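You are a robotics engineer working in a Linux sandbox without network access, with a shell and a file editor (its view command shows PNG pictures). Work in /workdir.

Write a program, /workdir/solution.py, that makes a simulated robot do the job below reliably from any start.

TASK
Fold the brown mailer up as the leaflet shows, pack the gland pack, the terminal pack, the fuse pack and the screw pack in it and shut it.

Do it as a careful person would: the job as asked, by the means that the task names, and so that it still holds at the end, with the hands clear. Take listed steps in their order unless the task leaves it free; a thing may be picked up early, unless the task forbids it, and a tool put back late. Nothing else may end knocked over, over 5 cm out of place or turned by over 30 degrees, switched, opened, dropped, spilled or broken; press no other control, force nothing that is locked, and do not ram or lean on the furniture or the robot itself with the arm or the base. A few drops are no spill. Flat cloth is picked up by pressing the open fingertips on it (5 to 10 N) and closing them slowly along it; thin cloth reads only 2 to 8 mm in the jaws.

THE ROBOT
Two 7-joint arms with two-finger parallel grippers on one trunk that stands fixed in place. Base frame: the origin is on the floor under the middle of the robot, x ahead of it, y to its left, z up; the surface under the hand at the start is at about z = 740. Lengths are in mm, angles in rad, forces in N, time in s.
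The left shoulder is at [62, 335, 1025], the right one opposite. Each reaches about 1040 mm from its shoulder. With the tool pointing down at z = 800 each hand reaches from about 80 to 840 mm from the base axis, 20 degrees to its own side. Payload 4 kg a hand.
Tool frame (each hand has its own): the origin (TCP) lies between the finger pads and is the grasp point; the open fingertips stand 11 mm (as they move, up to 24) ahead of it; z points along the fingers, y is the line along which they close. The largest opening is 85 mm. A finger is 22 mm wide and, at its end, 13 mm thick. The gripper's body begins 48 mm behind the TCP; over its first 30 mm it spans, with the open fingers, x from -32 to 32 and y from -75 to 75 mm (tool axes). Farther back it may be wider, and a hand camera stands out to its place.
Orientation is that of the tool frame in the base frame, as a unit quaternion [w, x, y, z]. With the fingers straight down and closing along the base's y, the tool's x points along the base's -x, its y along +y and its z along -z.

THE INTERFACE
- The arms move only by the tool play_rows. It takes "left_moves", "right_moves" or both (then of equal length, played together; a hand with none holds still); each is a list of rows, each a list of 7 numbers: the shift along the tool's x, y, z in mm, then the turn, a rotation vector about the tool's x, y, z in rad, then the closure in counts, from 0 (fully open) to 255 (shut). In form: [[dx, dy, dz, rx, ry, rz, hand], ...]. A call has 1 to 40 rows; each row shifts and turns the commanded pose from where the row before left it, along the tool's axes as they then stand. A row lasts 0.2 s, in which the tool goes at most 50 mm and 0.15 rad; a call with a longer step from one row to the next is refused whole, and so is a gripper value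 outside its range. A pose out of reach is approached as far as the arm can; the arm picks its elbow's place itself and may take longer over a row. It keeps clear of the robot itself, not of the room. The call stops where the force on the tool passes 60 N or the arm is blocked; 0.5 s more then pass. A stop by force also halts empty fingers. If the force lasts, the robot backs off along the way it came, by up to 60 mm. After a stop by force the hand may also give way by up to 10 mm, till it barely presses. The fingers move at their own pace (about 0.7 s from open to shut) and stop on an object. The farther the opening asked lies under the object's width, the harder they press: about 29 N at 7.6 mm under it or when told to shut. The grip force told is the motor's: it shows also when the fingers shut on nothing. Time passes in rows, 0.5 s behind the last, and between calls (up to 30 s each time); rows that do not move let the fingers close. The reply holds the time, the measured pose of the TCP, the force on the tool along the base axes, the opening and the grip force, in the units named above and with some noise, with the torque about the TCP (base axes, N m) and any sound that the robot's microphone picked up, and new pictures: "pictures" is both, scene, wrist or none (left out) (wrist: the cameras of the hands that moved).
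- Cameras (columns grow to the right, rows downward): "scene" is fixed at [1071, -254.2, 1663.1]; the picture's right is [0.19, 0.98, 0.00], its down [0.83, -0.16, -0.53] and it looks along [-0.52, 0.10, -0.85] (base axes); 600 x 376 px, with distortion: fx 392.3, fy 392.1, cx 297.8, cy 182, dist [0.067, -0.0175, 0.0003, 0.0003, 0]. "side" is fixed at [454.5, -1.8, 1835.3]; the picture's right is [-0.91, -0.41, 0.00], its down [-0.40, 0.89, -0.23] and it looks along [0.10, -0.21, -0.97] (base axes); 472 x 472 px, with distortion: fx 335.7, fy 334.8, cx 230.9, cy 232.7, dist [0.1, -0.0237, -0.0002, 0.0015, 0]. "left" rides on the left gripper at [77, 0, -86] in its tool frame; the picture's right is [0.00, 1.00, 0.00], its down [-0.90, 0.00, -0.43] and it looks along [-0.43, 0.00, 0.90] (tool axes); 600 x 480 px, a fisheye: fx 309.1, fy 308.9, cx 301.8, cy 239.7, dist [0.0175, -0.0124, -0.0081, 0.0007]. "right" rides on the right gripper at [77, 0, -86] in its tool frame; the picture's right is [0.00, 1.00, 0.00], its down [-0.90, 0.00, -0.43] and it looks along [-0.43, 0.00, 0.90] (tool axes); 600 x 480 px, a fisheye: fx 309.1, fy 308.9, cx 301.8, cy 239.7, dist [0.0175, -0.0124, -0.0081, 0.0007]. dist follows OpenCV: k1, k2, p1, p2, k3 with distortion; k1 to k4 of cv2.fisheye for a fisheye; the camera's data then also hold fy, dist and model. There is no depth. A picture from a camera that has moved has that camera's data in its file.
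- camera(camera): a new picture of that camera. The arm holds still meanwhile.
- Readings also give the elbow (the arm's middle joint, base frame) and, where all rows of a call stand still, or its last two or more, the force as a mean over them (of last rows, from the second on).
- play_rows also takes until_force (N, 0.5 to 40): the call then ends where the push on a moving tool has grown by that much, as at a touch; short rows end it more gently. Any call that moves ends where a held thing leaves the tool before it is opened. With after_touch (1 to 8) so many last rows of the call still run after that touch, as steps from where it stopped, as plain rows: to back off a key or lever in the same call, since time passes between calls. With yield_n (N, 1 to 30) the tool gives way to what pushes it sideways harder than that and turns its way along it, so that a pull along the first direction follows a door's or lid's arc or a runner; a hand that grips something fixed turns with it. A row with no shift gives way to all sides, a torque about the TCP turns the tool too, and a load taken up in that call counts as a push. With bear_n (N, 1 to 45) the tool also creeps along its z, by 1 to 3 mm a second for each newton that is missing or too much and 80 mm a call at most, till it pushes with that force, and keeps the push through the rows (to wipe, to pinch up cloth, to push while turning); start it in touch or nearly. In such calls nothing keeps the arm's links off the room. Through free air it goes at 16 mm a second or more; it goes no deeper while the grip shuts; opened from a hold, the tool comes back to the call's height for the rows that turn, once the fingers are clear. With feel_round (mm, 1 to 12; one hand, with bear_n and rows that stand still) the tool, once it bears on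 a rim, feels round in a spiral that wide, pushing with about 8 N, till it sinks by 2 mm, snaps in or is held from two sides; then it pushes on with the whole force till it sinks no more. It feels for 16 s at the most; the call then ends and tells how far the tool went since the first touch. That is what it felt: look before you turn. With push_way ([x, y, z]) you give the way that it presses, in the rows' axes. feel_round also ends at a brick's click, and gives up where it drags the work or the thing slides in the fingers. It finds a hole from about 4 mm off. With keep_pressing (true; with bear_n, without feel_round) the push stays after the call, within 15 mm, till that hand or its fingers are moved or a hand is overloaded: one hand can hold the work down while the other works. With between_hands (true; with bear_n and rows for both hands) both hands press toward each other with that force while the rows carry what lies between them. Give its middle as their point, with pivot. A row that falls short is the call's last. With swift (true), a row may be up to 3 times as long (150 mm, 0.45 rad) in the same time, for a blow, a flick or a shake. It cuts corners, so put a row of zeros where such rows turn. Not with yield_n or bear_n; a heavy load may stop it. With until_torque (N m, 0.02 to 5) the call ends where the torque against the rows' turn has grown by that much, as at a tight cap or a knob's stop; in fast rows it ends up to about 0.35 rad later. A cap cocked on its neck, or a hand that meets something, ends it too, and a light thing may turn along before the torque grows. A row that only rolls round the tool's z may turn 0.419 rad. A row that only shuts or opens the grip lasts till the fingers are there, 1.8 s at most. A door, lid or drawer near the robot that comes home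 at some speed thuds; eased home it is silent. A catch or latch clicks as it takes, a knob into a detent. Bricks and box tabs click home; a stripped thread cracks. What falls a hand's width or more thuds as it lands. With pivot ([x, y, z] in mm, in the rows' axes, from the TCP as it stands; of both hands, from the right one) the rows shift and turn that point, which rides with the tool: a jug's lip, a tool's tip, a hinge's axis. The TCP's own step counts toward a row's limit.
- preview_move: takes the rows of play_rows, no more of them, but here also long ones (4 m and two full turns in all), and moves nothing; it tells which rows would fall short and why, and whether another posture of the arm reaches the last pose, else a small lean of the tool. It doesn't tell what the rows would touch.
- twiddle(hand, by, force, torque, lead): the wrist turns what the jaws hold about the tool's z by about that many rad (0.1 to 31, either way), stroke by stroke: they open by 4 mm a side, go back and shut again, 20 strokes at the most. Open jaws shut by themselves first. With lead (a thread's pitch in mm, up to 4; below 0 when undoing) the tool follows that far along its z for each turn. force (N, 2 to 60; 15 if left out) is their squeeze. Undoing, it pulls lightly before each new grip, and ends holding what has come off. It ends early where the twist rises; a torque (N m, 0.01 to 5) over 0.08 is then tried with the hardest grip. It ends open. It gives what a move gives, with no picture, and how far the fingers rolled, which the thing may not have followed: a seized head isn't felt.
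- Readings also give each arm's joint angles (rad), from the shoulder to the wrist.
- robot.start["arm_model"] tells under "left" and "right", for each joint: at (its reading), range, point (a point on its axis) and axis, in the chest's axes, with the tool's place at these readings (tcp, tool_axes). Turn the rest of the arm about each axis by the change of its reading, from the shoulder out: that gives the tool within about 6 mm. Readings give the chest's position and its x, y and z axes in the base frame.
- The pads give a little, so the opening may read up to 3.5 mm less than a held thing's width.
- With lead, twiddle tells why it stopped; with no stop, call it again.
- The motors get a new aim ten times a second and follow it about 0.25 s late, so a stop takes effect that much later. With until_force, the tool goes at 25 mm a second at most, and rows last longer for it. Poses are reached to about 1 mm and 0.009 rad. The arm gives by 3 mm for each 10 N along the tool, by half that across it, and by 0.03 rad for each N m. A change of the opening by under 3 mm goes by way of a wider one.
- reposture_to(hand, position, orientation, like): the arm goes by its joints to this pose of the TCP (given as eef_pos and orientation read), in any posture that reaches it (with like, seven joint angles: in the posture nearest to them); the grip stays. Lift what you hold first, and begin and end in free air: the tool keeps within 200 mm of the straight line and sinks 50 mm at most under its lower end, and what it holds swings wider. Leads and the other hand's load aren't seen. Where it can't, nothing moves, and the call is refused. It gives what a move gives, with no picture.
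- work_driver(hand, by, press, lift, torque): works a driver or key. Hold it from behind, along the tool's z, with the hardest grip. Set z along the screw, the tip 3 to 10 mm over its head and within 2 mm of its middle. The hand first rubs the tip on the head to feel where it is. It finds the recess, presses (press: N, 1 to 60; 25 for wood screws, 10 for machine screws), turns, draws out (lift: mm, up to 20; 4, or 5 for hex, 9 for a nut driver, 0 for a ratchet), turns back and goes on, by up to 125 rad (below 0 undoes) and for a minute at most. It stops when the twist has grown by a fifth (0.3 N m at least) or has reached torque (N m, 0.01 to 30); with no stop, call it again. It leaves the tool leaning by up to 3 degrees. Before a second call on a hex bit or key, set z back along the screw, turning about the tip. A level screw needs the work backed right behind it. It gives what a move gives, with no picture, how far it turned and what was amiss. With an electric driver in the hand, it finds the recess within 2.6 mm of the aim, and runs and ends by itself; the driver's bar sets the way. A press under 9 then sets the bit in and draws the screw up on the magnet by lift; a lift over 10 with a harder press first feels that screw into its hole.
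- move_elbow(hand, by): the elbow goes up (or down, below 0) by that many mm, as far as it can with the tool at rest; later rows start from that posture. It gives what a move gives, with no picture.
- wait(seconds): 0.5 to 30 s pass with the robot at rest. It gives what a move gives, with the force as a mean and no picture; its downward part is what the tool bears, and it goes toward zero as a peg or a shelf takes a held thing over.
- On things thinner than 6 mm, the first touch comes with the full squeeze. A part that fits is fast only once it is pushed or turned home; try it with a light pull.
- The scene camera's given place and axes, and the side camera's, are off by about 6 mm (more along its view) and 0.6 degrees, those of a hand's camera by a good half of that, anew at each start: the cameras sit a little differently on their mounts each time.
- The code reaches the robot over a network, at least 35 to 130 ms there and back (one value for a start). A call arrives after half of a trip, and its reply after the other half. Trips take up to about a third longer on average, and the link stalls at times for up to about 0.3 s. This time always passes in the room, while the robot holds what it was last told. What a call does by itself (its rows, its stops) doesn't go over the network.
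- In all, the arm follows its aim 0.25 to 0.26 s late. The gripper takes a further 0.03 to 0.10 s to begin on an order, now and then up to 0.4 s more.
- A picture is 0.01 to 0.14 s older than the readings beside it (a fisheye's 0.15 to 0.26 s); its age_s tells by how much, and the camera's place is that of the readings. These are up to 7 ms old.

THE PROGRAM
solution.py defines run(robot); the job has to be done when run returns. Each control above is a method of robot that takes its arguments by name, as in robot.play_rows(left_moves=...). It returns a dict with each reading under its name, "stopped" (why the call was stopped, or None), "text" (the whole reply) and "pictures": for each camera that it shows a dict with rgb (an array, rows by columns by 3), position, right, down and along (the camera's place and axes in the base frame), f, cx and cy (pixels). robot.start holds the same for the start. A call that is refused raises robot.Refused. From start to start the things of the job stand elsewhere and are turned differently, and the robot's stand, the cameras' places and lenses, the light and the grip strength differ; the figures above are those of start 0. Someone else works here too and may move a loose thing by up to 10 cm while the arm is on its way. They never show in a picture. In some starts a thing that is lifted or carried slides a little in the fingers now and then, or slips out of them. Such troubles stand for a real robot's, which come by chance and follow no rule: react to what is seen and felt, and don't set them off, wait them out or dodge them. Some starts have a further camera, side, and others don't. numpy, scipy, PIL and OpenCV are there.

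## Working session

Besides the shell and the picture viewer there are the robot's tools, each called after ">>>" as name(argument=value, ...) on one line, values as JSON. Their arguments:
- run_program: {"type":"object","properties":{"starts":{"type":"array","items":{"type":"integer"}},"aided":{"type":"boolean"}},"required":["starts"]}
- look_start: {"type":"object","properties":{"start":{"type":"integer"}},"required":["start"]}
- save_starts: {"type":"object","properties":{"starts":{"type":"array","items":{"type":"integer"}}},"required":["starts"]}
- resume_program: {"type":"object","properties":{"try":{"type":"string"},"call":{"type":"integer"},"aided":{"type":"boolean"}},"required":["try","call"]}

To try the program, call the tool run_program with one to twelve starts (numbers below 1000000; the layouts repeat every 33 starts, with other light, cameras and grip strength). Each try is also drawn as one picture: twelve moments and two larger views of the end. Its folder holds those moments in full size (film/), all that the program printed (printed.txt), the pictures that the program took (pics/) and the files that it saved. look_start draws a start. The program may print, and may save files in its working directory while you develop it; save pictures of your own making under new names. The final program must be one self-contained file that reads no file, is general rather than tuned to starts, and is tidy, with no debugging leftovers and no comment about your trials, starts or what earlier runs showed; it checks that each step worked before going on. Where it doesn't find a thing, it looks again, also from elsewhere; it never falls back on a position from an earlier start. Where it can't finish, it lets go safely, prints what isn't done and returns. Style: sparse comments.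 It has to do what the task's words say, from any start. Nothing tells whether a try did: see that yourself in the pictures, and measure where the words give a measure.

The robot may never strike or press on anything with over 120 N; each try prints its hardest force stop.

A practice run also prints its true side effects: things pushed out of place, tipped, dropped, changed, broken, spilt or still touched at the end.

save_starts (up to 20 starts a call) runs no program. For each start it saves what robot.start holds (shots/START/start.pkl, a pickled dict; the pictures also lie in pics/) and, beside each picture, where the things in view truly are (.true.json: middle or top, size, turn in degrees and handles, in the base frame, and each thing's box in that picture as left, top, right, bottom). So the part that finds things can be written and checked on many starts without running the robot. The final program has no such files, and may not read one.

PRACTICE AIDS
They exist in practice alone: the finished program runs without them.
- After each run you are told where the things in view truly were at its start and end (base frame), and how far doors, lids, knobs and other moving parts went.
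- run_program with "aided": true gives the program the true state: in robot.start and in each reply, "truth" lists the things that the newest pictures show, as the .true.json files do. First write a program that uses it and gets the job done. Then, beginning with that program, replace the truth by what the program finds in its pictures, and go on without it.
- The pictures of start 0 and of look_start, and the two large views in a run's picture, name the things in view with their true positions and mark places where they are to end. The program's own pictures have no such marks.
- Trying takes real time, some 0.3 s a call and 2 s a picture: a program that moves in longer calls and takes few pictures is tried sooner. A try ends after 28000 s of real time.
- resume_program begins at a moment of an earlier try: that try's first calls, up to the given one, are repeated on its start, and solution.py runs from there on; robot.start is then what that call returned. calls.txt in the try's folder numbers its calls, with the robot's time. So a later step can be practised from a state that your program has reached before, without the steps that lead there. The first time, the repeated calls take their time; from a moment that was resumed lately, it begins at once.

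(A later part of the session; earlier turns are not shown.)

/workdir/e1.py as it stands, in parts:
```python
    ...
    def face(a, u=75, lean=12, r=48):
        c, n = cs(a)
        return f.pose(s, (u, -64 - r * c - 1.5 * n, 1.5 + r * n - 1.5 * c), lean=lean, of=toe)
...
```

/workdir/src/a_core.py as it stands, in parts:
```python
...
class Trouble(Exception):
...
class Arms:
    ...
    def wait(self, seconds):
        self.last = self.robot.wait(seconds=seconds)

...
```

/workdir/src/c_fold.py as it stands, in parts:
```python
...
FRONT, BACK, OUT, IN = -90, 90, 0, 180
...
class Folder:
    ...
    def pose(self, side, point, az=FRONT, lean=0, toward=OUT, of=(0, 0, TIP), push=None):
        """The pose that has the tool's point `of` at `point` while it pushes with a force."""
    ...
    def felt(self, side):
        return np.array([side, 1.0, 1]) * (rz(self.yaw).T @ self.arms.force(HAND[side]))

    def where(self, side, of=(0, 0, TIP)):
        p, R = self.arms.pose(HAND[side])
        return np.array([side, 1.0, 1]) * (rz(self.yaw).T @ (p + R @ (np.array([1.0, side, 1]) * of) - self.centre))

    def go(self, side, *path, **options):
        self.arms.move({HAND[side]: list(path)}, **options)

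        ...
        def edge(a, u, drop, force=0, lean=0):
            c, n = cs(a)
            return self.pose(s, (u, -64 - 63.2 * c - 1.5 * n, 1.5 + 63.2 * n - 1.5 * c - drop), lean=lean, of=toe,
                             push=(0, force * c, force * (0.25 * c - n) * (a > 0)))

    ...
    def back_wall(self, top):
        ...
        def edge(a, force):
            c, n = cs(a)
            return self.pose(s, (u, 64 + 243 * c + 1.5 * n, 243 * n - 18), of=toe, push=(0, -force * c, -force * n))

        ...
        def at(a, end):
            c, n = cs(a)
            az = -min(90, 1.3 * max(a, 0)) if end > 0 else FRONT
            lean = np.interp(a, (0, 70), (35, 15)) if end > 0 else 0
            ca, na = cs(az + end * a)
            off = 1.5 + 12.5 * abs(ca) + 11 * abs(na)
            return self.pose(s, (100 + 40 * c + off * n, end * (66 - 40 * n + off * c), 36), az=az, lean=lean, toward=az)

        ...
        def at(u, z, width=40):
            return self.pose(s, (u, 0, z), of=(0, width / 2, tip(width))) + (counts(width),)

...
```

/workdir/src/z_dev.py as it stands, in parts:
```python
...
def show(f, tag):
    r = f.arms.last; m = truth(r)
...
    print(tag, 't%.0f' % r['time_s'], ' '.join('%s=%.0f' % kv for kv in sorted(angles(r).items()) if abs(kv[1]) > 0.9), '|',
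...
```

```bash
cd /workdir && ls && cat src/a_core.py
```

```text
cam.py
e1.py
e_main.py
fitc.py
kin.py
lib.py
lib0.py
mk.py
pics
runs
shots
solution.py
src
start0
t2.py
tr.py
v
import cv2
import numpy as np
from scipy.spatial.transform import Rotation

HANDS = ("left", "right")
TABLE = 740.0
OPEN, SHUT = 0, 255


class Trouble(Exception):
    pass


def cs(deg):
    return np.cos(np.radians(deg)), np.sin(np.radians(deg))


def wrap(deg, period=360):
    return (deg + period / 2) % period - period / 2


def rot(axis, deg):
    return Rotation.from_rotvec(np.array(axis, float) * np.radians(deg)).as_matrix()


def rz(deg):
    return rot([0, 0, 1], deg)


def tool(az, lean=0, toward=0):
    """Fingers down with the camera at azimuth az, then the body leaned toward an azimuth."""
    c, s = cs(toward)
    return rot([-s, c, 0], lean) @ rz(az) @ np.diag([1.0, -1, -1])


class Arms:
    """Moves the hands through poses in the base frame and keeps track of what they were told."""

    def __init__(self, robot):
        self.robot, self.last = robot, robot.start
        self.model = robot.start.get("arm_model")
        self.aim = {h: self.pose(h) for h in HANDS}
        self.grip = {h: OPEN for h in HANDS}

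    def pose(self, hand):
        w, x, y, z = self.last[hand + "_orientation"]
        return np.array(self.last[hand + "_eef_pos"], float), Rotation.from_quat([x, y, z, w]).as_matrix()

    def force(self, hand):
        return np.array(self.last.get(hand + "_mean force", self.last[hand + "_contact_force"]), float)

    def opening(self, hand):
        return self.last[hand + "_opening"]

    def move(self, paths, step=45, turn=0.145, hold=0, **options):
        """paths: for each hand a list of (position, rotation[, grip]); the hands keep in step."""
        now = {h: self.aim[h] for h in paths}
        rows, aims = {h: [] for h in paths}, {h: [] for h in paths}
        for i in range(max(map(len, paths.values()))):
            legs, count = {}, 1
            for h, path in paths.items():
                p, R, *grip = path[min(i, len(path) - 1)]
                if grip:
                    self.grip[h] = int(grip[0])
                shift, spin = p - now[h][0], Rotation.from_matrix(now[h][1].T @ R).as_rotvec()
                legs[h] = shift, spin
                count = max(count, np.linalg.norm(shift) / step, np.linalg.norm(spin) / turn)
            count = int(np.ceil(count))
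            for h, (shift, spin) in legs.items():
                shift, spin = shift / count, spin / count
                for _ in range(count):
                    p, R = now[h]
                    rows[h].append([*map(float, R.T @ shift), *map(float, spin), self.grip[h]])
                    now[h] = p + shift, R @ Rotation.from_rotvec(spin).as_matrix()
                    aims[h].append(now[h])
        for h in paths:
            rows[h] += [[0.0] * 6 + [self.grip[h]]] * hold
            aims[h] += [now[h]] * hold
        total = len(rows[h])
        for i in range(0, total, 40):
            self.last = self.robot.play_rows(**{h + "_moves": rows[h][i:i + 40] for h in paths}, **options)
            if self.last["stopped"]:
                self.aim = {h: self.pose(h) for h in HANDS}
                raise Trouble(self.last["stopped"])
            for h in paths:
                self.aim[h] = aims[h][min(total, i + 40) - 1]
            for h in paths:
                (p, R), (want_p, want_R), load = self.pose(h), self.aim[h], np.linalg.norm(self.force(h))
                miss, twist = np.linalg.norm(p - want_p), np.degrees(Rotation.from_matrix(R.T @ want_R).magnitude())
                if miss > 8 + 0.9 * load or twist > 4 + 0.3 * load:
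                    self.aim.update({h: self.pose(h) for h in paths})
                    raise Trouble(f"the {h} hand fell short by {miss:.0f} mm and {twist:.0f} degrees")

    def go(self, hand, *path, **options):
        self.move({hand: list(path)}, **options)

    def wait(self, seconds):
        self.last = self.robot.wait(seconds=seconds)

    def raise_elbows(self):
        for h in HANDS:
            self.last = self.robot.move_elbow(hand=h, by=200)

    def give(self, hand, force, R):
        """How far the hand yields to a force on it."""
        m = self.model[hand]
        frame, origin, points, axes = np.eye(3), np.zeros(3), [], []
        turns = np.array(self.last[hand + "_joint angles"]) - m["at"]
        for point, axis, q in zip(np.array(m["point"]), np.array(m["axis"]), turns):
            points.append(frame @ point + origin)
            axes.append(frame @ axis)
            step = Rotation.from_rotvec(axis * q).as_matrix()
            origin, frame = origin + frame @ (point - step @ point), frame @ step
        J = np.cross(axes, frame @ m["tcp"] + origin - points)
        soft = np.array([0.67] * 4 + [2.85] * 3) * 1e-6
        return J.T @ (soft * (J @ force)) + 0.14 * force + 0.24 * R[:, 2] * (R[:, 2] @ force)
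```

```bash
cd /workdir && cat src/c_fold.py && cat src/z_dev.py && cat e1.py && echo ------- && cat e_main.py && cat mk.py
```

```text
HAND = {1: "left", -1: "right"}
FRONT, BACK, OUT, IN = -90, 90, 0, 180
TIP, OPEN_TIP = 24.0, 11.0


def counts(width):
    return round(255 * (1 - width / 85))


def tip(width):
    return TIP - (TIP - OPEN_TIP) * (width / 85) ** 2.3


class Folder:
    """Works on the mailer in its own frame: u along its length, v toward the lid, z up from the table.
    Side +1 is the left hand's; places and azimuths are written for it and mirrored for side -1."""

    def __init__(self, arms):
        self.arms = arms
        self.centre, self.yaw = np.array([510.0, 0, TABLE]), 90.0

    def pose(self, side, point, az=FRONT, lean=0, toward=OUT, of=(0, 0, TIP), push=None):
        """The pose that has the tool's point `of` at `point` while it pushes with a force."""
        Q, mirror = rz(self.yaw), np.array([side, 1.0, 1])
        if side < 0:
            az, toward = 180 - az, 180 - toward
        R = Q @ tool(az, lean, toward)
        p = self.centre + Q @ (mirror * point) - R @ (np.array([1.0, side, 1]) * of)
        if push is not None:
            p = p + self.arms.give(HAND[side], Q @ (mirror * push), R)
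        return p, R

    def felt(self, side):
        return np.array([side, 1.0, 1]) * (rz(self.yaw).T @ self.arms.force(HAND[side]))

    def where(self, side, of=(0, 0, TIP)):
        p, R = self.arms.pose(HAND[side])
        return np.array([side, 1.0, 1]) * (rz(self.yaw).T @ (p + R @ (np.array([1.0, side, 1]) * of) - self.centre))

    def go(self, side, *path, **options):
        self.arms.move({HAND[side]: list(path)}, **options)

    def press(self, side, u, v, force, **how):
        self.go(side, self.pose(side, (u, v, 8), **how))
        self.go(side, self.pose(side, (u, v, 3), push=(0, 0, -force), **how), step=8, hold=2)

    def unpress(self, side, u, v, height, **how):
        self.go(side, self.pose(side, (u, v, 5), **how), self.pose(side, (u, v, height), **how))

    def front_wall(self, top):
        s, toe, u = 1, (-11, 0, TIP), 28
        hold = dict(lean=28, of=(0, 6.3, TIP))

        def edge(a, u, drop, force=0, lean=0):
            c, n = cs(a)
            return self.pose(s, (u, -64 - 63.2 * c - 1.5 * n, 1.5 + 63.2 * n - 1.5 * c - drop), lean=lean, of=toe,
                             push=(0, force * c, force * (0.25 * c - n) * (a > 0)))

        def face(a, u, lean):
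            c, n = cs(a)
            return self.pose(s, (u, -64 - 52 * c - 1.5 * n, 1.5 + 52 * n - 1.5 * c), lean=lean, of=toe)

        self.arms.move({HAND[-s]: [self.pose(-s, (25, 32, 40), **hold) + (SHUT,)],
                        HAND[s]: [self.pose(s, (u, -135, 40), of=toe) + (SHUT,)]})
        self.press(-s, 25, 32, 35, **hold)
        self.go(s, self.pose(s, (u, -132, 6), of=toe), self.pose(s, (u, -131, -1), of=toe), step=20)
        self.go(s, edge(0, u, 1.5, 14), step=4); self.show("push")
        self.go(s, *[edge(a, u, 1.5, 14) for a in (3, 6, 9, 13, 17, 21, 25, 29)]); self.show("lift1")
        self.go(s, edge(27, u, 1.5, 2), self.pose(s, (u, -133, 24), of=toe), self.pose(s, (u, -131, 0), of=toe), step=20); self.show("rel")
        self.go(s, edge(0, u, 1.5, 12), step=4)
        self.go(s, *[edge(a, u, d, f) for a, d, f in ((9, 7, 12), (15, 7, 12), (21, 7, 12), (28, 7, 12), (35, 7, 12), (42, 7, 11), (48, 10, 7), (55, 12, 4))]); self.show("lift2")
        self.go(s, edge(62, 40, 12, 3), edge(70, 55, 12, 3), edge(80, 70, 12, 3), face(90, 75, 0), *[face(a, 75, min(12, (a - 90) / 3)) for a in range(100, top + 1, 10)], hold=2); self.show("top")
        self.arms.wait(8)
        self.go(s, *[face(a, 75, 12) for a in range(top - 15, 60, -15)], self.pose(s, (75, -110, 90), lean=12, of=toe)); self.show("away")
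        self.unpress(-s, 25, 32, 110, **hold)

    def hold_flap(self, side):
        how = dict(az=OUT, lean=20, of=(11, 0, OPEN_TIP))
        self.go(side, self.pose(side, (215, 0, 100), **how) + (OPEN,))
        self.press(side, 215, 0, 32, **how)

    def free_flap(self, side):
        self.unpress(side, 215, 0, 100, az=OUT, lean=20, of=(11, 0, OPEN_TIP))

    def back_wall(self, top):
        s, toe, u = 1, (11, 0, TIP), -40

        def edge(a, force):
            c, n = cs(a)
            return self.pose(s, (u, 64 + 243 * c + 1.5 * n, 243 * n - 18), of=toe, push=(0, -force * c, -force * n))

        def face(a, r=215):
            c, n = cs(a)
            return self.pose(s, (u, 64 + r * c + 1.5 * n, 1.5 + r * n - 1.5 * c), of=toe)

        self.hold_flap(-s)
        self.go(s, self.pose(s, (60, 0, 110), of=toe), self.pose(s, (u, 314, 60), of=toe))
        self.go(s, self.pose(s, (u, 314, -18), of=toe), step=25)
        self.go(s, edge(0, 6), step=4); self.show("push")
        self.go(s, *[edge(a, 6) for a in range(3, 16, 3)]); self.show("15")
        self.go(s, *[edge(a, 6 if a < 35 else 3) for a in range(20, 46, 5)])
        self.go(s, *[edge(a, 0) for a in range(50, 81, 6)], face(90))
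        self.go(s, *[face(a) for a in range(96, 133, 6)], face(134, 170), face(131, 110), face(129, 54), face(top, 54), hold=2); self.show("top")
        self.arms.wait(15); self.show("dwell")
        self.go(s, face(128, 54), face(126, 110), face(124, 215), *[face(a) for a in range(116, 89, -8)], edge(80, 0), edge(70, 0), self.pose(s, (210, 170, 215))); self.show("away")

    def ears(self, s, top):
        def at(a, end):
            c, n = cs(a)
            az = -min(90, 1.3 * max(a, 0)) if end > 0 else FRONT
            lean = np.interp(a, (0, 70), (35, 15)) if end > 0 else 0
            ca, na = cs(az + end * a)
            off = 1.5 + 12.5 * abs(ca) + 11 * abs(na)
            return self.pose(s, (100 + 40 * c + off * n, end * (66 - 40 * n + off * c), 36), az=az, lean=lean, toward=az)

        self.go(s, self.pose(s, (210, 130, 130), az=OUT, lean=35) + (SHUT,), self.pose(s, (165, 110, 45), az=OUT, lean=35))
        self.go(s, *[at(a, 1) for a in range(-20, top + 1, 10)], hold=1); self.show("back ear")
        self.go(s, *[at(a, 1) for a in range(top - 20, 79, -20)], self.pose(s, (135, 10, 85)), self.pose(s, (150, -105, 85)))
        self.go(s, *[at(a, -1) for a in range(-20, top + 1, 10)], hold=1); self.show("front ear")
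        self.go(s, *[at(a, -1) for a in range(top - 20, 79, -20)], self.pose(s, (140, -20, 100))); self.show("ears")

    def hold_front(self, s):
        how = dict(az=OUT, lean=20, of=(0, 0, 0))
        self.go(s, self.pose(s, (70, -66, 105), **how) + (counts(45),))
        self.go(s, self.pose(s, (55, -65, 56), **how), step=25)
        self.go(s, self.pose(s, (55, -64, 56), **how) + (SHUT,), hold=4)
        self.go(s, self.pose(s, (55, -64, 56), push=(0, 0, -10), **how), step=3); self.show("pinch")

    def free_front(self, s):
        how = dict(az=OUT, lean=20, of=(0, 0, 0))
        self.go(s, self.pose(s, (55, -64, 56), **how))
        self.go(s, self.pose(s, (55, -64, 56), **how) + (counts(35),), hold=2)
        self.go(s, self.pose(s, (70, -64, 110), **how))

    def lift_side(self, s):
        how = dict(az=OUT, of=(-11, 0, TIP))

        def edge(a, drop, force):
            c, n = cs(a)
            return self.pose(s, (103.2 + 130.5 * c + 1.5 * n, 0, 130.5 * n - drop), push=(-force * c, 0, -force * n), **how)

        self.go(s, self.pose(s, (240, 0, 50), **how) + (SHUT,))
        self.go(s, self.pose(s, (240, 0, 6), **how)); self.go(s, self.pose(s, (239, 0, -1), **how), step=5)
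        self.go(s, edge(0, 1.5, 6), step=4); self.show("push")
        self.go(s, *[edge(a, 1.5, 6) for a in (2, 4, 6, 9, 12, 15, 18)]); self.show("lift1")
        self.go(s, self.pose(s, (239, 0, 30), **how), self.pose(s, (239, 0, -1), **how), step=20); self.show("rel")
        self.go(s, edge(0, 1.5, 6), step=4)
        self.go(s, *[edge(a, 7, 6 if a < 35 else 2) for a in (5, 8, 12, 16, 20, 25, 30, 36, 42, 48, 54, 60, 66)]); self.show("lift2")
        self.go(s, edge(50, 10, -3), edge(35, 5, -10), self.pose(s, (260, 0, 75), **how)); self.show("rel")

    def roll_side(self, s):
        def at(u, z, width=40):
            return self.pose(s, (u, 0, z), of=(0, width / 2, tip(width))) + (counts(width),)

        def edge(a):
            c, n = cs(a)
            return at(103.2 + 130 * c + 11, 130 * n - 14)

        def over(b):
            c, n = cs(b)
            r = np.interp(b, (20, 90), (48, 32))
            return at(103.2 - 7 * cs(b / 2)[1] - r * n + 7 * max(c, 0), 64.6 + 7 * cs(b / 2)[0] + r * c + 1.5 * n)

        self.go(s, at(255, 75), at(250, 25))
        self.go(s, *[edge(a) for a in range(18, 85, 6)]); self.show("up")
        self.go(s, *[over(b) for b in range(0, 46, 15)]); self.show("45")
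        self.go(s, *[over(b) for b in range(60, 91, 15)]); self.show("90")
        self.go(s, at(67, 55), step=10); self.show("down")
        self.go(s, at(67, 38), step=10); self.show("down")
        for w in (30, 20, 14):
            self.go(s, at(106 - w, 37, w), hold=1); self.show("w%d %.1f" % (w, self.arms.opening(HAND[s])))
        self.go(s, at(94.7, 37, 10)[:2] + (SHUT,), hold=3); self.show("shut %.1f" % self.arms.opening(HAND[s]))
        self.go(s, at(94.7, 31, 10)[:2] + (SHUT,), step=2, hold=2); self.show("seat %.1f" % self.arms.opening(HAND[s]))
        self.go(s, at(94.7, 35, 10)[:2] + (counts(30),), hold=3)
        self.go(s, at(85, 100, 30)); self.show("off")


import time
np.set_printoptions(suppress=True, precision=1, linewidth=220)
SHORT = {'front wall': 'F', 'back wall': 'B', 'lid': 'L', 'tuck flap': 'T'}
def short(n):
    n = n[13:]
    return SHORT.get(n) or n[0] + ''.join(w[0].upper() for w in n.split()[1:])
def angles(r): return {short(t['name']): t['now'] for t in r.get('truth', []) if 'now' in t}
def truth(r, name='brown mailer'):
    for t in r.get('truth', []):
        if t['name'] == name: return t
I=lambda a: '('+' '.join('%.0f'%x if abs(x)>=10 and 0 else '%.1f'%x for x in a)+')'
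def show(f, tag):
    r = f.arms.last; m = truth(r)
    ex = [l[:90] for l in r['text'].split('\n') if not l.startswith(('left', 'right', 'chest', 'time_s', 'stopped', 'stops so', 'pictures'))]
    print(tag, 't%.0f' % r['time_s'], ' '.join('%s=%.0f' % kv for kv in sorted(angles(r).items()) if abs(kv[1]) > 0.9), '|',
          m and '%d,%d,%d y%d t%d' % (*m['centre'], m['yaw'], m['tilt']), '| L', I(f.where(1)), I(f.felt(1)), 'R', I(f.where(-1)), I(f.felt(-1)), *ex)
Folder.show = show
def locate(f):
    m = truth(f.arms.last); f.centre = np.array([*m['centre'][:2], TABLE]); f.yaw = m['yaw']
def mark(f, name):
    a = f.arms
    print('@', name, a.last['time_s'], dict(aim={h: (a.aim[h][0].round(3).tolist(), Rotation.from_matrix(a.aim[h][1]).as_rotvec().round(6).tolist()) for h in HANDS}, grip=a.grip, centre=f.centre.tolist(), yaw=f.yaw), file=open('marks.txt', 'a'))
def run(robot):
    arms = Arms(robot); f = Folder(arms); arms.model = arms.model or MODEL
    names = [n for n, _ in STAGES]; first = 0
    if RESUME:
        first = names.index(RESUME['stage']); arms.grip = RESUME['grip']; f.centre = np.array(RESUME['centre']); f.yaw = RESUME['yaw']
        arms.aim = {h: (np.array(p), Rotation.from_rotvec(r).as_matrix()) for h, (p, r) in RESUME['aim'].items()}
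    try:
        for n, fn in STAGES[first:]:
            mark(f, n); print('--', n)
            if n == STOP: break
            fn(f)
        else: mark(f, 'end')
    except Trouble as e:
        print('TROUBLE', e); f.show('at'); print(arms.last['left_joint angles'], arms.last['right_joint angles'])
def test(f):
    s=1; toe=(-11,0,TIP)
    def face(a, u=75, lean=12, r=48):
        c, n = cs(a)
        return f.pose(s, (u, -64 - r * c - 1.5 * n, 1.5 + r * n - 1.5 * c), lean=lean, of=toe)
    locate(f); f.hold_flap(-1); locate(f)
    f.go(s,face(60))
    f.go(s,*[face(a) for a in range(70,131,10)],hold=2); f.show('130')
    for a in (140,150,160):
        f.go(s,face(a),step=5,hold=2); f.show(str(a))
    f.go(s,*[face(a) for a in range(150,59,-10)],hold=2); f.show('back')
    for t in (5,25):
        f.go(s,*[face(a) for a in range(70,161,10)]); f.arms.wait(t); f.show('dwell')
        f.go(s,*[face(a) for a in range(150,59,-10)],hold=2); f.show('back')
STAGES=[('back',test)]
-------
def carry(f):
    a=f.arms; locate(f); f.centre+=[3,-3,0]; f.yaw-=1
    def both(gu,gv,z,F=0):
        return {HAND[s]: f.pose(s,(158.3+11+gu,-s*(65+8+gv),z),az=OUT,push=(-F*.91,s*F*.41,0))+(SHUT,) for s in (1,-1)}
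    def run_(ws,**k): a.move({h:[w[h] for w in ws] for h in HANDS},**k)
    run_([both(12,12,60)]); a.raise_elbows(); run_([both(12,12,8)]); run_([both(12,12,-2)],step=5); f.show('down')
    run_([both(12,0,-2)],step=8)
    f.yaw+=3
    run_([both(12,0,-2)],step=8); f.show('turn')
    run_([both(0,0,-2,4)],step=4,hold=3); f.show('squeeze')
    for x,y,yaw in ((f.centre[0],55,f.yaw),(510,55,90),(510,0,90)):
        c0,y0=f.centre.copy(),f.yaw; ws=[]
        for t in np.linspace(0,1,6)[1:]:
            f.centre=c0+t*(np.array([x,y,TABLE])-c0); f.yaw=y0+t*(yaw-y0); ws.append(both(0,0,-2,4))
        run_(ws,step=25,hold=3); f.show('carry')
    run_([both(0,0,-1),both(4,4,-1),both(6,6,50)],step=20); f.show('off')
def ears2(f):
    f.free_flap(-1); locate(f); f.hold_flap(1); f.go(-1,f.pose(-1,(215,100,130),az=OUT,lean=30)); f.ears(-1,160); f.free_flap(1)
STAGES=[('drag',carry),('front',lambda f:(locate(f),f.front_wall(130))),('back',lambda f:(locate(f),f.back_wall(138))),('ears1',lambda f:f.ears(1,160)),('ears2',ears2),
 ('lift1',lambda f:(locate(f),f.hold_front(-1),f.lift_side(1))),('roll1',lambda f:f.roll_side(1))]
import sys,glob,ast
a=sys.argv[1:]; stop=None
if a and a[-1].startswith('stop='): stop=a.pop()[5:]
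res=None
if a:
    d=glob.glob('runs/%03d_*'%int(a[0]))[0]; stage=a[1]; want=a[2] if len(a)>2 else stage
    mf=glob.glob(d+'/**/marks.txt',recursive=True)[0]
    l=[x for x in open(mf) if x.startswith('@ '+want+' ')][-1].split(' ',3)
    res=ast.literal_eval(l[3].replace('np.float64','')); res['stage']=stage
    calls=[x.split() for x in open(d+'/calls.txt')]
    print('try',d[5:],'call',[c[0] for c in calls if abs(float(c[1])-float(l[2]))<0.06])
src=''.join(open(f).read() for f in sorted(glob.glob('src/*.py')))+open('src/y_model.txt').read()+open('e1.py').read()+f'\nRESUME={res!r}\nSTOP={stop!r}\n'
compile(src,'solution.py','exec'); open('solution.py','w').write(src)
```

>>> resume_program(try="025_start13", call=26, aided=true)

```text
start 13: the program ran to its end; ended at 115 s after 15 calls; force stops 0; side effects: kit box left inner is still touched; picture: runs/026_start13/film.png
truly, at the start (base frame, mm): brown mailer middle [675.0, 100.0, 741.0], turned 97.0 degrees; gland pack middle [732.0, 377.0, 751.0], turned -51.0 degrees; brown mailer inside top [671.0, 100.0, 743.0], turned 97.0 degrees; terminal pack middle [564.0, -339.0, 750.0], turned 5.0 degrees; fuse pack middle [528.0, 341.0, 749.0], turned -80.0 degrees; screw pack middle [600.0, -181.0, 749.0], turned -57.0 degrees; brown mailer right inner wall middle [650.0, 303.0, 741.0], turned to 0.0 degrees (shut 90.0, open 0.0); brown mailer right back ear middle [566.0, 216.0, 741.0], turned to 0.0 degrees (shut 90.0, open 0.0); brown mailer left lid wing middle [501.0, -38.0, 741.0], turned to 0.0 degrees (shut 90.0, open 0.0); brown mailer right wall top middle [654.0, 269.0, 741.0], turned to 0.0 degrees (shut 90.0, open 0.0); brown mailer right lid wing middle [471.0,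 191.0, 741.0], turned to 0.0 degrees (shut 90.0, open 0.0); brown mailer left back ear middle [598.0, -39.0, 741.0], turned to 0.0 degrees (shut 90.0, open 0.0); brown mailer right outer wall middle [658.0, 234.0, 741.0], turned to 0.0 degrees (shut 90.0, open 0.0); brown mailer left inner wall middle [701.0, -102.0, 741.0], turned to 0.0 degrees (shut 90.0, open 0.0); brown mailer left wall top middle [697.0, -68.0, 741.0], turned to 0.0 degrees (shut 90.0, open 0.0); brown mailer left outer wall middle [692.0, -34.0, 741.0], turned to 0.0 degrees (shut 90.0, open 0.0)
truly, at the end (base frame, mm): brown mailer middle [505.0, 5.0, 742.0], turned 91.0 degrees; gland pack middle [732.0, 377.0, 751.0], turned -51.0 degrees; brown mailer inside top [501.0, 5.0, 743.0], turned 91.0 degrees; terminal pack middle [564.0, -339.0, 750.0], turned 5.0 degrees; fuse pack middle [528.0, 341.0, 749.0], turned -80.0 degrees; screw pack middle [519.0, -250.0, 749.0], turned -5.0 degrees; brown mailer left inner wall middle [509.0, -199.0, 741.0], turned to 0.5 degrees (shut 90.0, open 0.0); brown mailer left wall top middle [508.0, -165.0, 741.0], turned to -0.4 degrees (shut 90.0, open 0.0); brown mailer right front ear middle [574.0, 134.0, 772.0], turned to -13.4 degrees (shut 90.0, open 0.0); brown mailer left outer wall middle [508.0, -130.0, 742.0], turned to -0.0 degrees (shut 90.0, open 0.0); brown mailer front wall middle [570.0, 6.0, 773.0], turned to 88.6 degrees (shut 90.0, open 0.0); brown mailer left front ear middle [579.0, -122.0, 772.0], turned to -13.4 degrees (shut 90.0, open 0.0); brown mailer left back ear middle [413.0, -125.0, 742.0], turned to 0.1 degrees (shut 90.0, open 0.0); brown mailer right outer wall middle [503.0, 140.0, 742.0], turned to 0.1 degrees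 (shut 90.0, open 0.0); brown mailer right wall top middle [502.0, 175.0, 742.0], turned to 0.2 degrees (shut 90.0, open 0.0); brown mailer right inner wall middle [502.0, 209.0, 742.0], turned to -0.0 degrees (shut 90.0, open 0.0)
truly, parts that move: brown mailer right inner wall turns from 90 (shut) to 0 (open) degrees: 0 at the start, 0 to 0 on the way, -0 at the end; brown mailer right back ear turns from 90 (shut) to 0 (open) degrees: 0 at the start, 0 to 0 on the way, 0 at the end; brown mailer left lid wing turns from 90 (shut) to 0 (open) degrees: 0 at the start, 0 to 0 on the way, 0 at the end; brown mailer right wall top turns from 90 (shut) to 0 (open) degrees: 0 at the start, 0 to 0.2 on the way, 0.2 at the end; brown mailer right lid wing turns from 90 (shut) to 0 (open) degrees: 0 at the start, 0 to 0 on the way, 0 at the end; brown mailer left back ear turns from 90 (shut) to 0 (open) degrees: 0 at the start, 0 to 0.1 on the way, 0.1 at the end; brown mailer right outer wall turns from 90 (shut) to 0 (open) degrees: 0 at the start, -0.1 to 0.1 on the way, 0.1 at the end; brown mailer left inner wall turns from 90 (shut) to 0 (open) degrees: 0 at the start, 0 to 0.5 on the way, 0.5 at the end
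-- back
130 t65 F=128 | 506,5,742 y91 t0 | L (75.9 -46.1 40.5) (-0.7 -2.5 1.0) R (199.9 0.8 -6.6) (0.4 3.0 31.3)
140 t67 F=136 lFE=-1 rFE=-1 | 506,5,742 y91 t0 | L (75.8 -40.4 36.2) (-0.9 -4.1 3.3) R (199.9 0.8 -6.6) (0.4 3.8 31.7)
150 t68 F=140 lFE=-7 rFE=-7 | 506,5,741 y91 t0 | L (75.7 -37.7 33.4) (0.9 -4.9 10.0) R (199.9 0.8 -6.6) (0.3 3.3 31.8)
160 t70 F=144 lFE=-15 rFE=-15 | 506,5,741 y91 t0 | L (76.0 -35.2 30.3) (1.2 -4.3 18.3) R (199.9 0.9 -6.6) (0.2 3.4 31.9)
back t72 F=82 lFE=-4 rFE=-4 | 506,5,742 y91 t0 | L (74.9 -99.8 42.1) (-0.2 -0.4 0.2) R (199.9 0.9 -6.6) (0.3 3.7 32.2)
dwell t81 F=148 lFE=-27 rFE=-27 | 506,5,741 y91 t0 | L (75.3 -34.0 27.8) (2.1 -3.9 14.4) R (199.9 0.9 -6.6) (0.3 3.5 31.7)
back t84 F=87 lFE=-10 rFE=-10 | 506,5,742 y91 t0 | L (75.9 -100.0 43.0) (-0.1 -0.3 -0.1) R (199.9 0.9 -6.6) (0.7 3.7 32.3)
dwell t112 F=148 lFE=-28 rFE=-28 | 505,5,741 y91 t0 | L (76.8 -34.3 27.2) (0.6 -4.7 11.3) R (199.8 0.9 -6.7) (0.4 3.5 31.9)
back t115 F=89 lFE=-13 rFE=-13 | 505,5,742 y91 t0 | L (75.7 -100.1 42.8) (-0.2 -0.3 -0.5) R (199.8 0.9 -6.7) (0.5 3.8 32.1)
```

```bash
cd /workdir && cp e_main.py e1.py && python3 - <<'E'
import re
s=open('src/c_fold.py').read()
s=s.replace('''            return self.pose(s, (u, -64 - 52 * c - 1.5 * n, 1.5 + 52 * n - 1.5 * c), lean=lean, of=toe)''','''            return self.pose(s, (u, -64 - 48 * c - 1.5 * n, 1.5 + 48 * n - 1.5 * c), lean=lean, of=toe)''')
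s=s.replace("self.arms.wait(8)","self.arms.wait(5)")
s=s.replace('''face(134, 170), face(131, 110), face(129, 54), face(top, 54), hold=2); self.show("top")
        self.arms.wait(15); self.show("dwell")
        self.go(s, face(128, 54), face(126, 110),''','''face(134, 170), face(131, 110), face(127, 60), face(127, 48), *[face(a, 48) for a in range(135, top + 1, 5)], hold=2); self.show("top")
        self.arms.wait(5); self.show("dwell")
        self.go(s, face(140, 48), face(125, 48), face(124, 110),''')
s=s.replace("self.pose(s, (165, 110, 45), az=OUT, lean=35))","self.pose(s, (160, 125, 45), az=OUT, lean=35))")
s=s.replace("at(a, 1) for a in range(-20, top + 1, 10)","at(a, 1) for a in range(-40, top + 1, 10)").replace("at(a, -1) for a in range(-20, top + 1, 10)","at(a, -1) for a in range(-40, top + 1, 10)")
s=s.replace("self.pose(s, (150, -105, 85)))","self.pose(s, (135, -118, 85)))")
s=s.replace('''    def front_wall(self, top):''','''    def feel(self, side, point, way, force, **how):
        """Pushes on an edge expected at a point, and tells how much farther along the way it lies."""
        point, way, beyond = np.array(point, float), np.array(way, float), 0.0
        while beyond < 9:
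            self.go(side, self.pose(side, point + beyond * way, push=force * way, **how), step=4, hold=1)
            if -self.felt(side) @ way > 0.55 * force:
                return (self.where(side, how["of"]) - point) @ way
            beyond += 0.35 * force
        raise Trouble("an edge of the mailer isn't where it was seen")

    def front_wall(self, top):''')
s=s.replace('''            return self.pose(s, (103.2 + 130.5 * c + 1.5 * n, 0, 130.5 * n - drop), push=(-force * c, 0, -force * n), **how)
''','''            return self.pose(s, (103.2 + reach * c + 1.5 * n, 0, reach * n - drop), push=(-force * c, 0, -force * n), **how)
''')
s=s.replace('''        self.go(s, edge(0, 1.5, 6), step=4); self.show("push")
        self.go(s, *[edge(a, 1.5, 6) for a in (2''','''        reach = 130.5 - self.feel(s, (233.7, 0, -0.5), (-1, 0, 0), 6, **how); self.show("push %.1f" % reach)
        self.go(s, *[edge(a, 1.5, 6) for a in (0, 2''')
open('src/c_fold.py','w').write(s)
e=open('e1.py').read()
e=e.replace('front_wall(130)','front_wall(160)').replace('back_wall(138)','back_wall(160)')
open('e1.py','w').write(e)
E
cp e1.py e_main.py; python3 mk.py 23 front
```

```text
try 023_start13 call ['13']
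```

>>> resume_program(try="023_start13", call=13, aided=true)

```text
start 13: the program ran to its end; ended at 109 s after 31 calls; force stops 0; side effects: none; picture: runs/027_start13/film.png
truly, at the start (base frame, mm): brown mailer middle [675.0, 100.0, 741.0], turned 97.0 degrees; gland pack middle [732.0, 377.0, 751.0], turned -51.0 degrees; brown mailer inside top [671.0, 100.0, 743.0], turned 97.0 degrees; terminal pack middle [564.0, -339.0, 750.0], turned 5.0 degrees; fuse pack middle [528.0, 341.0, 749.0], turned -80.0 degrees; screw pack middle [600.0, -181.0, 749.0], turned -57.0 degrees; brown mailer right inner wall middle [650.0, 303.0, 741.0], turned to 0.0 degrees (shut 90.0, open 0.0); brown mailer right back ear middle [566.0, 216.0, 741.0], turned to 0.0 degrees (shut 90.0, open 0.0); brown mailer left lid wing middle [501.0, -38.0, 741.0], turned to 0.0 degrees (shut 90.0, open 0.0); brown mailer right wall top middle [654.0, 269.0, 741.0], turned to 0.0 degrees (shut 90.0, open 0.0); brown mailer right lid wing middle [471.0, 191.0, 741.0], turned to 0.0 degrees (shut 90.0, open 0.0); brown mailer left back ear middle [598.0, -39.0, 741.0], turned to 0.0 degrees (shut 90.0, open 0.0); brown mailer right outer wall middle [658.0, 234.0, 741.0], turned to 0.0 degrees (shut 90.0, open 0.0); brown mailer left inner wall middle [701.0, -102.0, 741.0], turned to 0.0 degrees (shut 90.0, open 0.0); brown mailer left wall top middle [697.0, -68.0, 741.0], turned to 0.0 degrees (shut 90.0, open 0.0); brown mailer left outer wall middle [692.0, -34.0, 741.0], turned to 0.0 degrees (shut 90.0, open 0.0)
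truly, at the end (base frame, mm): brown mailer middle [488.0, 1.0, 742.0], turned 95.0 degrees; gland pack middle [732.0, 377.0, 751.0], turned -51.0 degrees; brown mailer inside top [485.0, 1.0, 743.0], turned 95.0 degrees; terminal pack middle [564.0, -339.0, 750.0], turned 5.0 degrees; fuse pack middle [528.0, 341.0, 749.0], turned -80.0 degrees; screw pack middle [519.0, -251.0, 749.0], turned -2.0 degrees; brown mailer left inner wall middle [507.0, -202.0, 742.0], turned to 0.4 degrees (shut 90.0, open 0.0); brown mailer left wall top middle [504.0, -168.0, 742.0], turned to -0.5 degrees (shut 90.0, open 0.0); brown mailer left outer wall middle [501.0, -133.0, 742.0], turned to 0.0 degrees (shut 90.0, open 0.0); brown mailer right front ear middle [541.0, 135.0, 772.0], turned to 3.1 degrees (shut 90.0, open 0.0); brown mailer left front ear middle [572.0, -120.0, 771.0], turned to -12.9 degrees (shut 90.0, open 0.0); brown mailer left back ear middle [424.0, -134.0, 769.0], turned to -7.4 degrees (shut 90.0, open 0.0); brown mailer right outer wall middle [476.0, 136.0, 742.0], turned to 0.0 degrees (shut 90.0, open 0.0); brown mailer right back ear middle [434.0, 101.0, 779.0], turned to 81.5 degrees (shut 90.0, open 0.0); brown mailer right wall top middle [473.0, 170.0, 742.0], turned to 1.3 degrees (shut 90.0, open 0.0); brown mailer right inner wall middle [470.0, 204.0, 743.0], turned to 1.0 degrees (shut 90.0, open 0.0)
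truly, parts that move: brown mailer right inner wall turns from 90 (shut) to 0 (open) degrees: 0 at the start, 0 to 1 on the way, 1 at the end; brown mailer right back ear turns from 90 (shut) to 0 (open) degrees: 0 at the start, -27.8 to 153.5 on the way, 81.5 at the end; brown mailer left lid wing turns from 90 (shut) to 0 (open) degrees: 0 at the start, 0 to 0 on the way, 0 at the end; brown mailer right wall top turns from 90 (shut) to 0 (open) degrees: 0 at the start, 0 to 1.3 on the way, 1.3 at the end; brown mailer right lid wing turns from 90 (shut) to 0 (open) degrees: 0 at the start, -1.5 to 0 on the way, -1.5 at the end; brown mailer left back ear turns from 90 (shut) to 0 (open) degrees: 0 at the start, -27.8 to 0 on the way, -7.4 at the end; brown mailer right outer wall turns from 90 (shut) to 0 (open) degrees: 0 at the start, -0.1 to 0 on the way, 0 at the end; brown mailer left inner wall turns from 90 (shut) to 0 (open) degrees: 0 at the start, 0 to 0.5 on the way, 0.4 at the end
-- front
push t34  | 508,4,741 y90 t0 | L (28.9 -137.6 0.0) (-0.1 -13.5 1.4) R (31.6 32.0 3.7) (7.1 2.5 43.4)
lift1 t36 F=27 | 507,5,741 y90 t0 | L (30.4 -129.7 29.1) (0.2 -11.9 0.5) R (31.1 32.4 3.6) (7.0 2.7 44.9)
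rel t38 F=8 | 507,5,741 y90 t0 | L (29.3 -140.9 1.3) (0.1 0.9 0.3) R (31.1 32.4 3.6) (6.3 3.1 43.9)
lift2 t42 F=52 | 507,5,741 y90 t0 | L (27.9 -113.2 42.2) (-2.5 -6.7 2.7) R (31.0 32.4 3.6) (6.3 2.8 43.9)
top t45 F=145 lFE=-20 rFE=-20 | 507,5,741 y91 t0 | L (74.4 -34.3 30.7) (1.6 -5.0 15.9) R (30.8 32.3 3.7) (6.8 2.9 43.6)
away t53 F=86 lFE=-13 rFE=-13 | 507,5,741 y91 t0 | L (74.9 -119.5 90.1) (-0.0 0.4 -0.7) R (30.8 32.4 3.7) (6.3 3.4 44.9)
-- back
push t66 F=86 lFE=-13 | 507,5,742 y90 t0 | L (-38.5 318.2 -18.0) (1.3 4.1 0.7) R (200.5 0.9 -6.8) (2.5 2.5 31.1)
15 t68 F=86 L=8 T=2 lFE=-13 | 508,5,742 y90 t0 | L (-37.7 310.3 43.3) (0.3 4.8 0.5) R (200.5 1.0 -6.8) (0.5 2.7 31.4)
top t77 B=142 F=86 L=4 lBE=-10 lFE=-13 rBE=-10 | 510,4,741 y90 t0 | L (-40.4 36.7 29.1) (5.8 12.8 18.4) R (200.6 0.6 -6.8) (0.8 1.4 30.6)
dwell t83 B=148 F=86 L=4 lBE=-28 lFE=-13 rBE=-28 | 510,4,741 y90 t0 | L (-40.6 34.0 25.6) (3.8 8.1 12.8) R (200.6 0.5 -6.8) (1.0 1.7 31.2)
away t88 B=85 F=86 lBE=-10 lFE=-13 | 510,4,742 y90 t0 | L (211.5 170.7 217.1) (0.4 0.2 -0.2) R (200.6 0.3 -6.8) (0.6 2.2 31.9)
-- ears1
back ear t99 B=73 L=3 lBE=-10 lFE=-13 rBE=154 rLW=-2 | 510,4,742 y90 t0 | L (68.2 38.1 36.4) (-0.9 -1.2 0.2) R (200.6 0.4 -6.9) (0.5 2.7 32.5)
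front ear t106 F=115 lBE=-7 lFE=-13 rBE=82 rWT=1 | 488,1,741 y95 t0 | L (67.6 -37.2 35.6) (0.4 -1.2 1.5) R (200.5 0.9 -7.4) (3.0 3.2 30.3)
ears t108 lBE=-7 lFE=-13 rBE=82 rFE=3 rIW=1 rWT=1 | 488,1,742 y95 t0 | L (139.6 -19.2 100.3) (0.2 -0.4 -0.6) R (200.4 0.9 -7.5) (2.4 4.2 30.4)
-- ears2
TROUBLE stopped in row 4 (right hand): the held thing left the tool; the commanded pose is now the measured one
at t109 lBE=-7 lFE=-13 rBE=82 rFE=3 rIW=1 rWT=1 | 488,1,742 y95 t0 | L (139.1 -19.9 100.0) (-1.4 -0.0 0.2) R (200.4 -1.0 22.7) (0.4 -0.3 0.5)
[0.183, 0.667, -0.319, 1.569, 0.246, 0.946, -0.579] [-0.077, 0.731, -0.18, 1.854, -0.424, 0.581, -1.264]
```

```bash
cd /workdir && ls runs/027_start13/film/ && tail -12 runs/027_start13/calls.txt | cut -c1-200
```

```text
00_25s.png
01_30s.png
02_37s.png
03_50s.png
04_58s.png
05_63s.png
06_70s.png
07_77s.png
08_83s.png
09_99s.png
10_106s.png
11_109s.png
33 67.8 s play_rows
34 69.6 s play_rows
35 72.3 s play_rows
36 77.3 s play_rows
37 82.9 s wait
38 87.5 s play_rows
39 91.2 s play_rows
40 98.6 s play_rows
41 101.0 s play_rows
42 106.1 s play_rows
43 108.1 s play_rows
44 109.3 s play_rows
```

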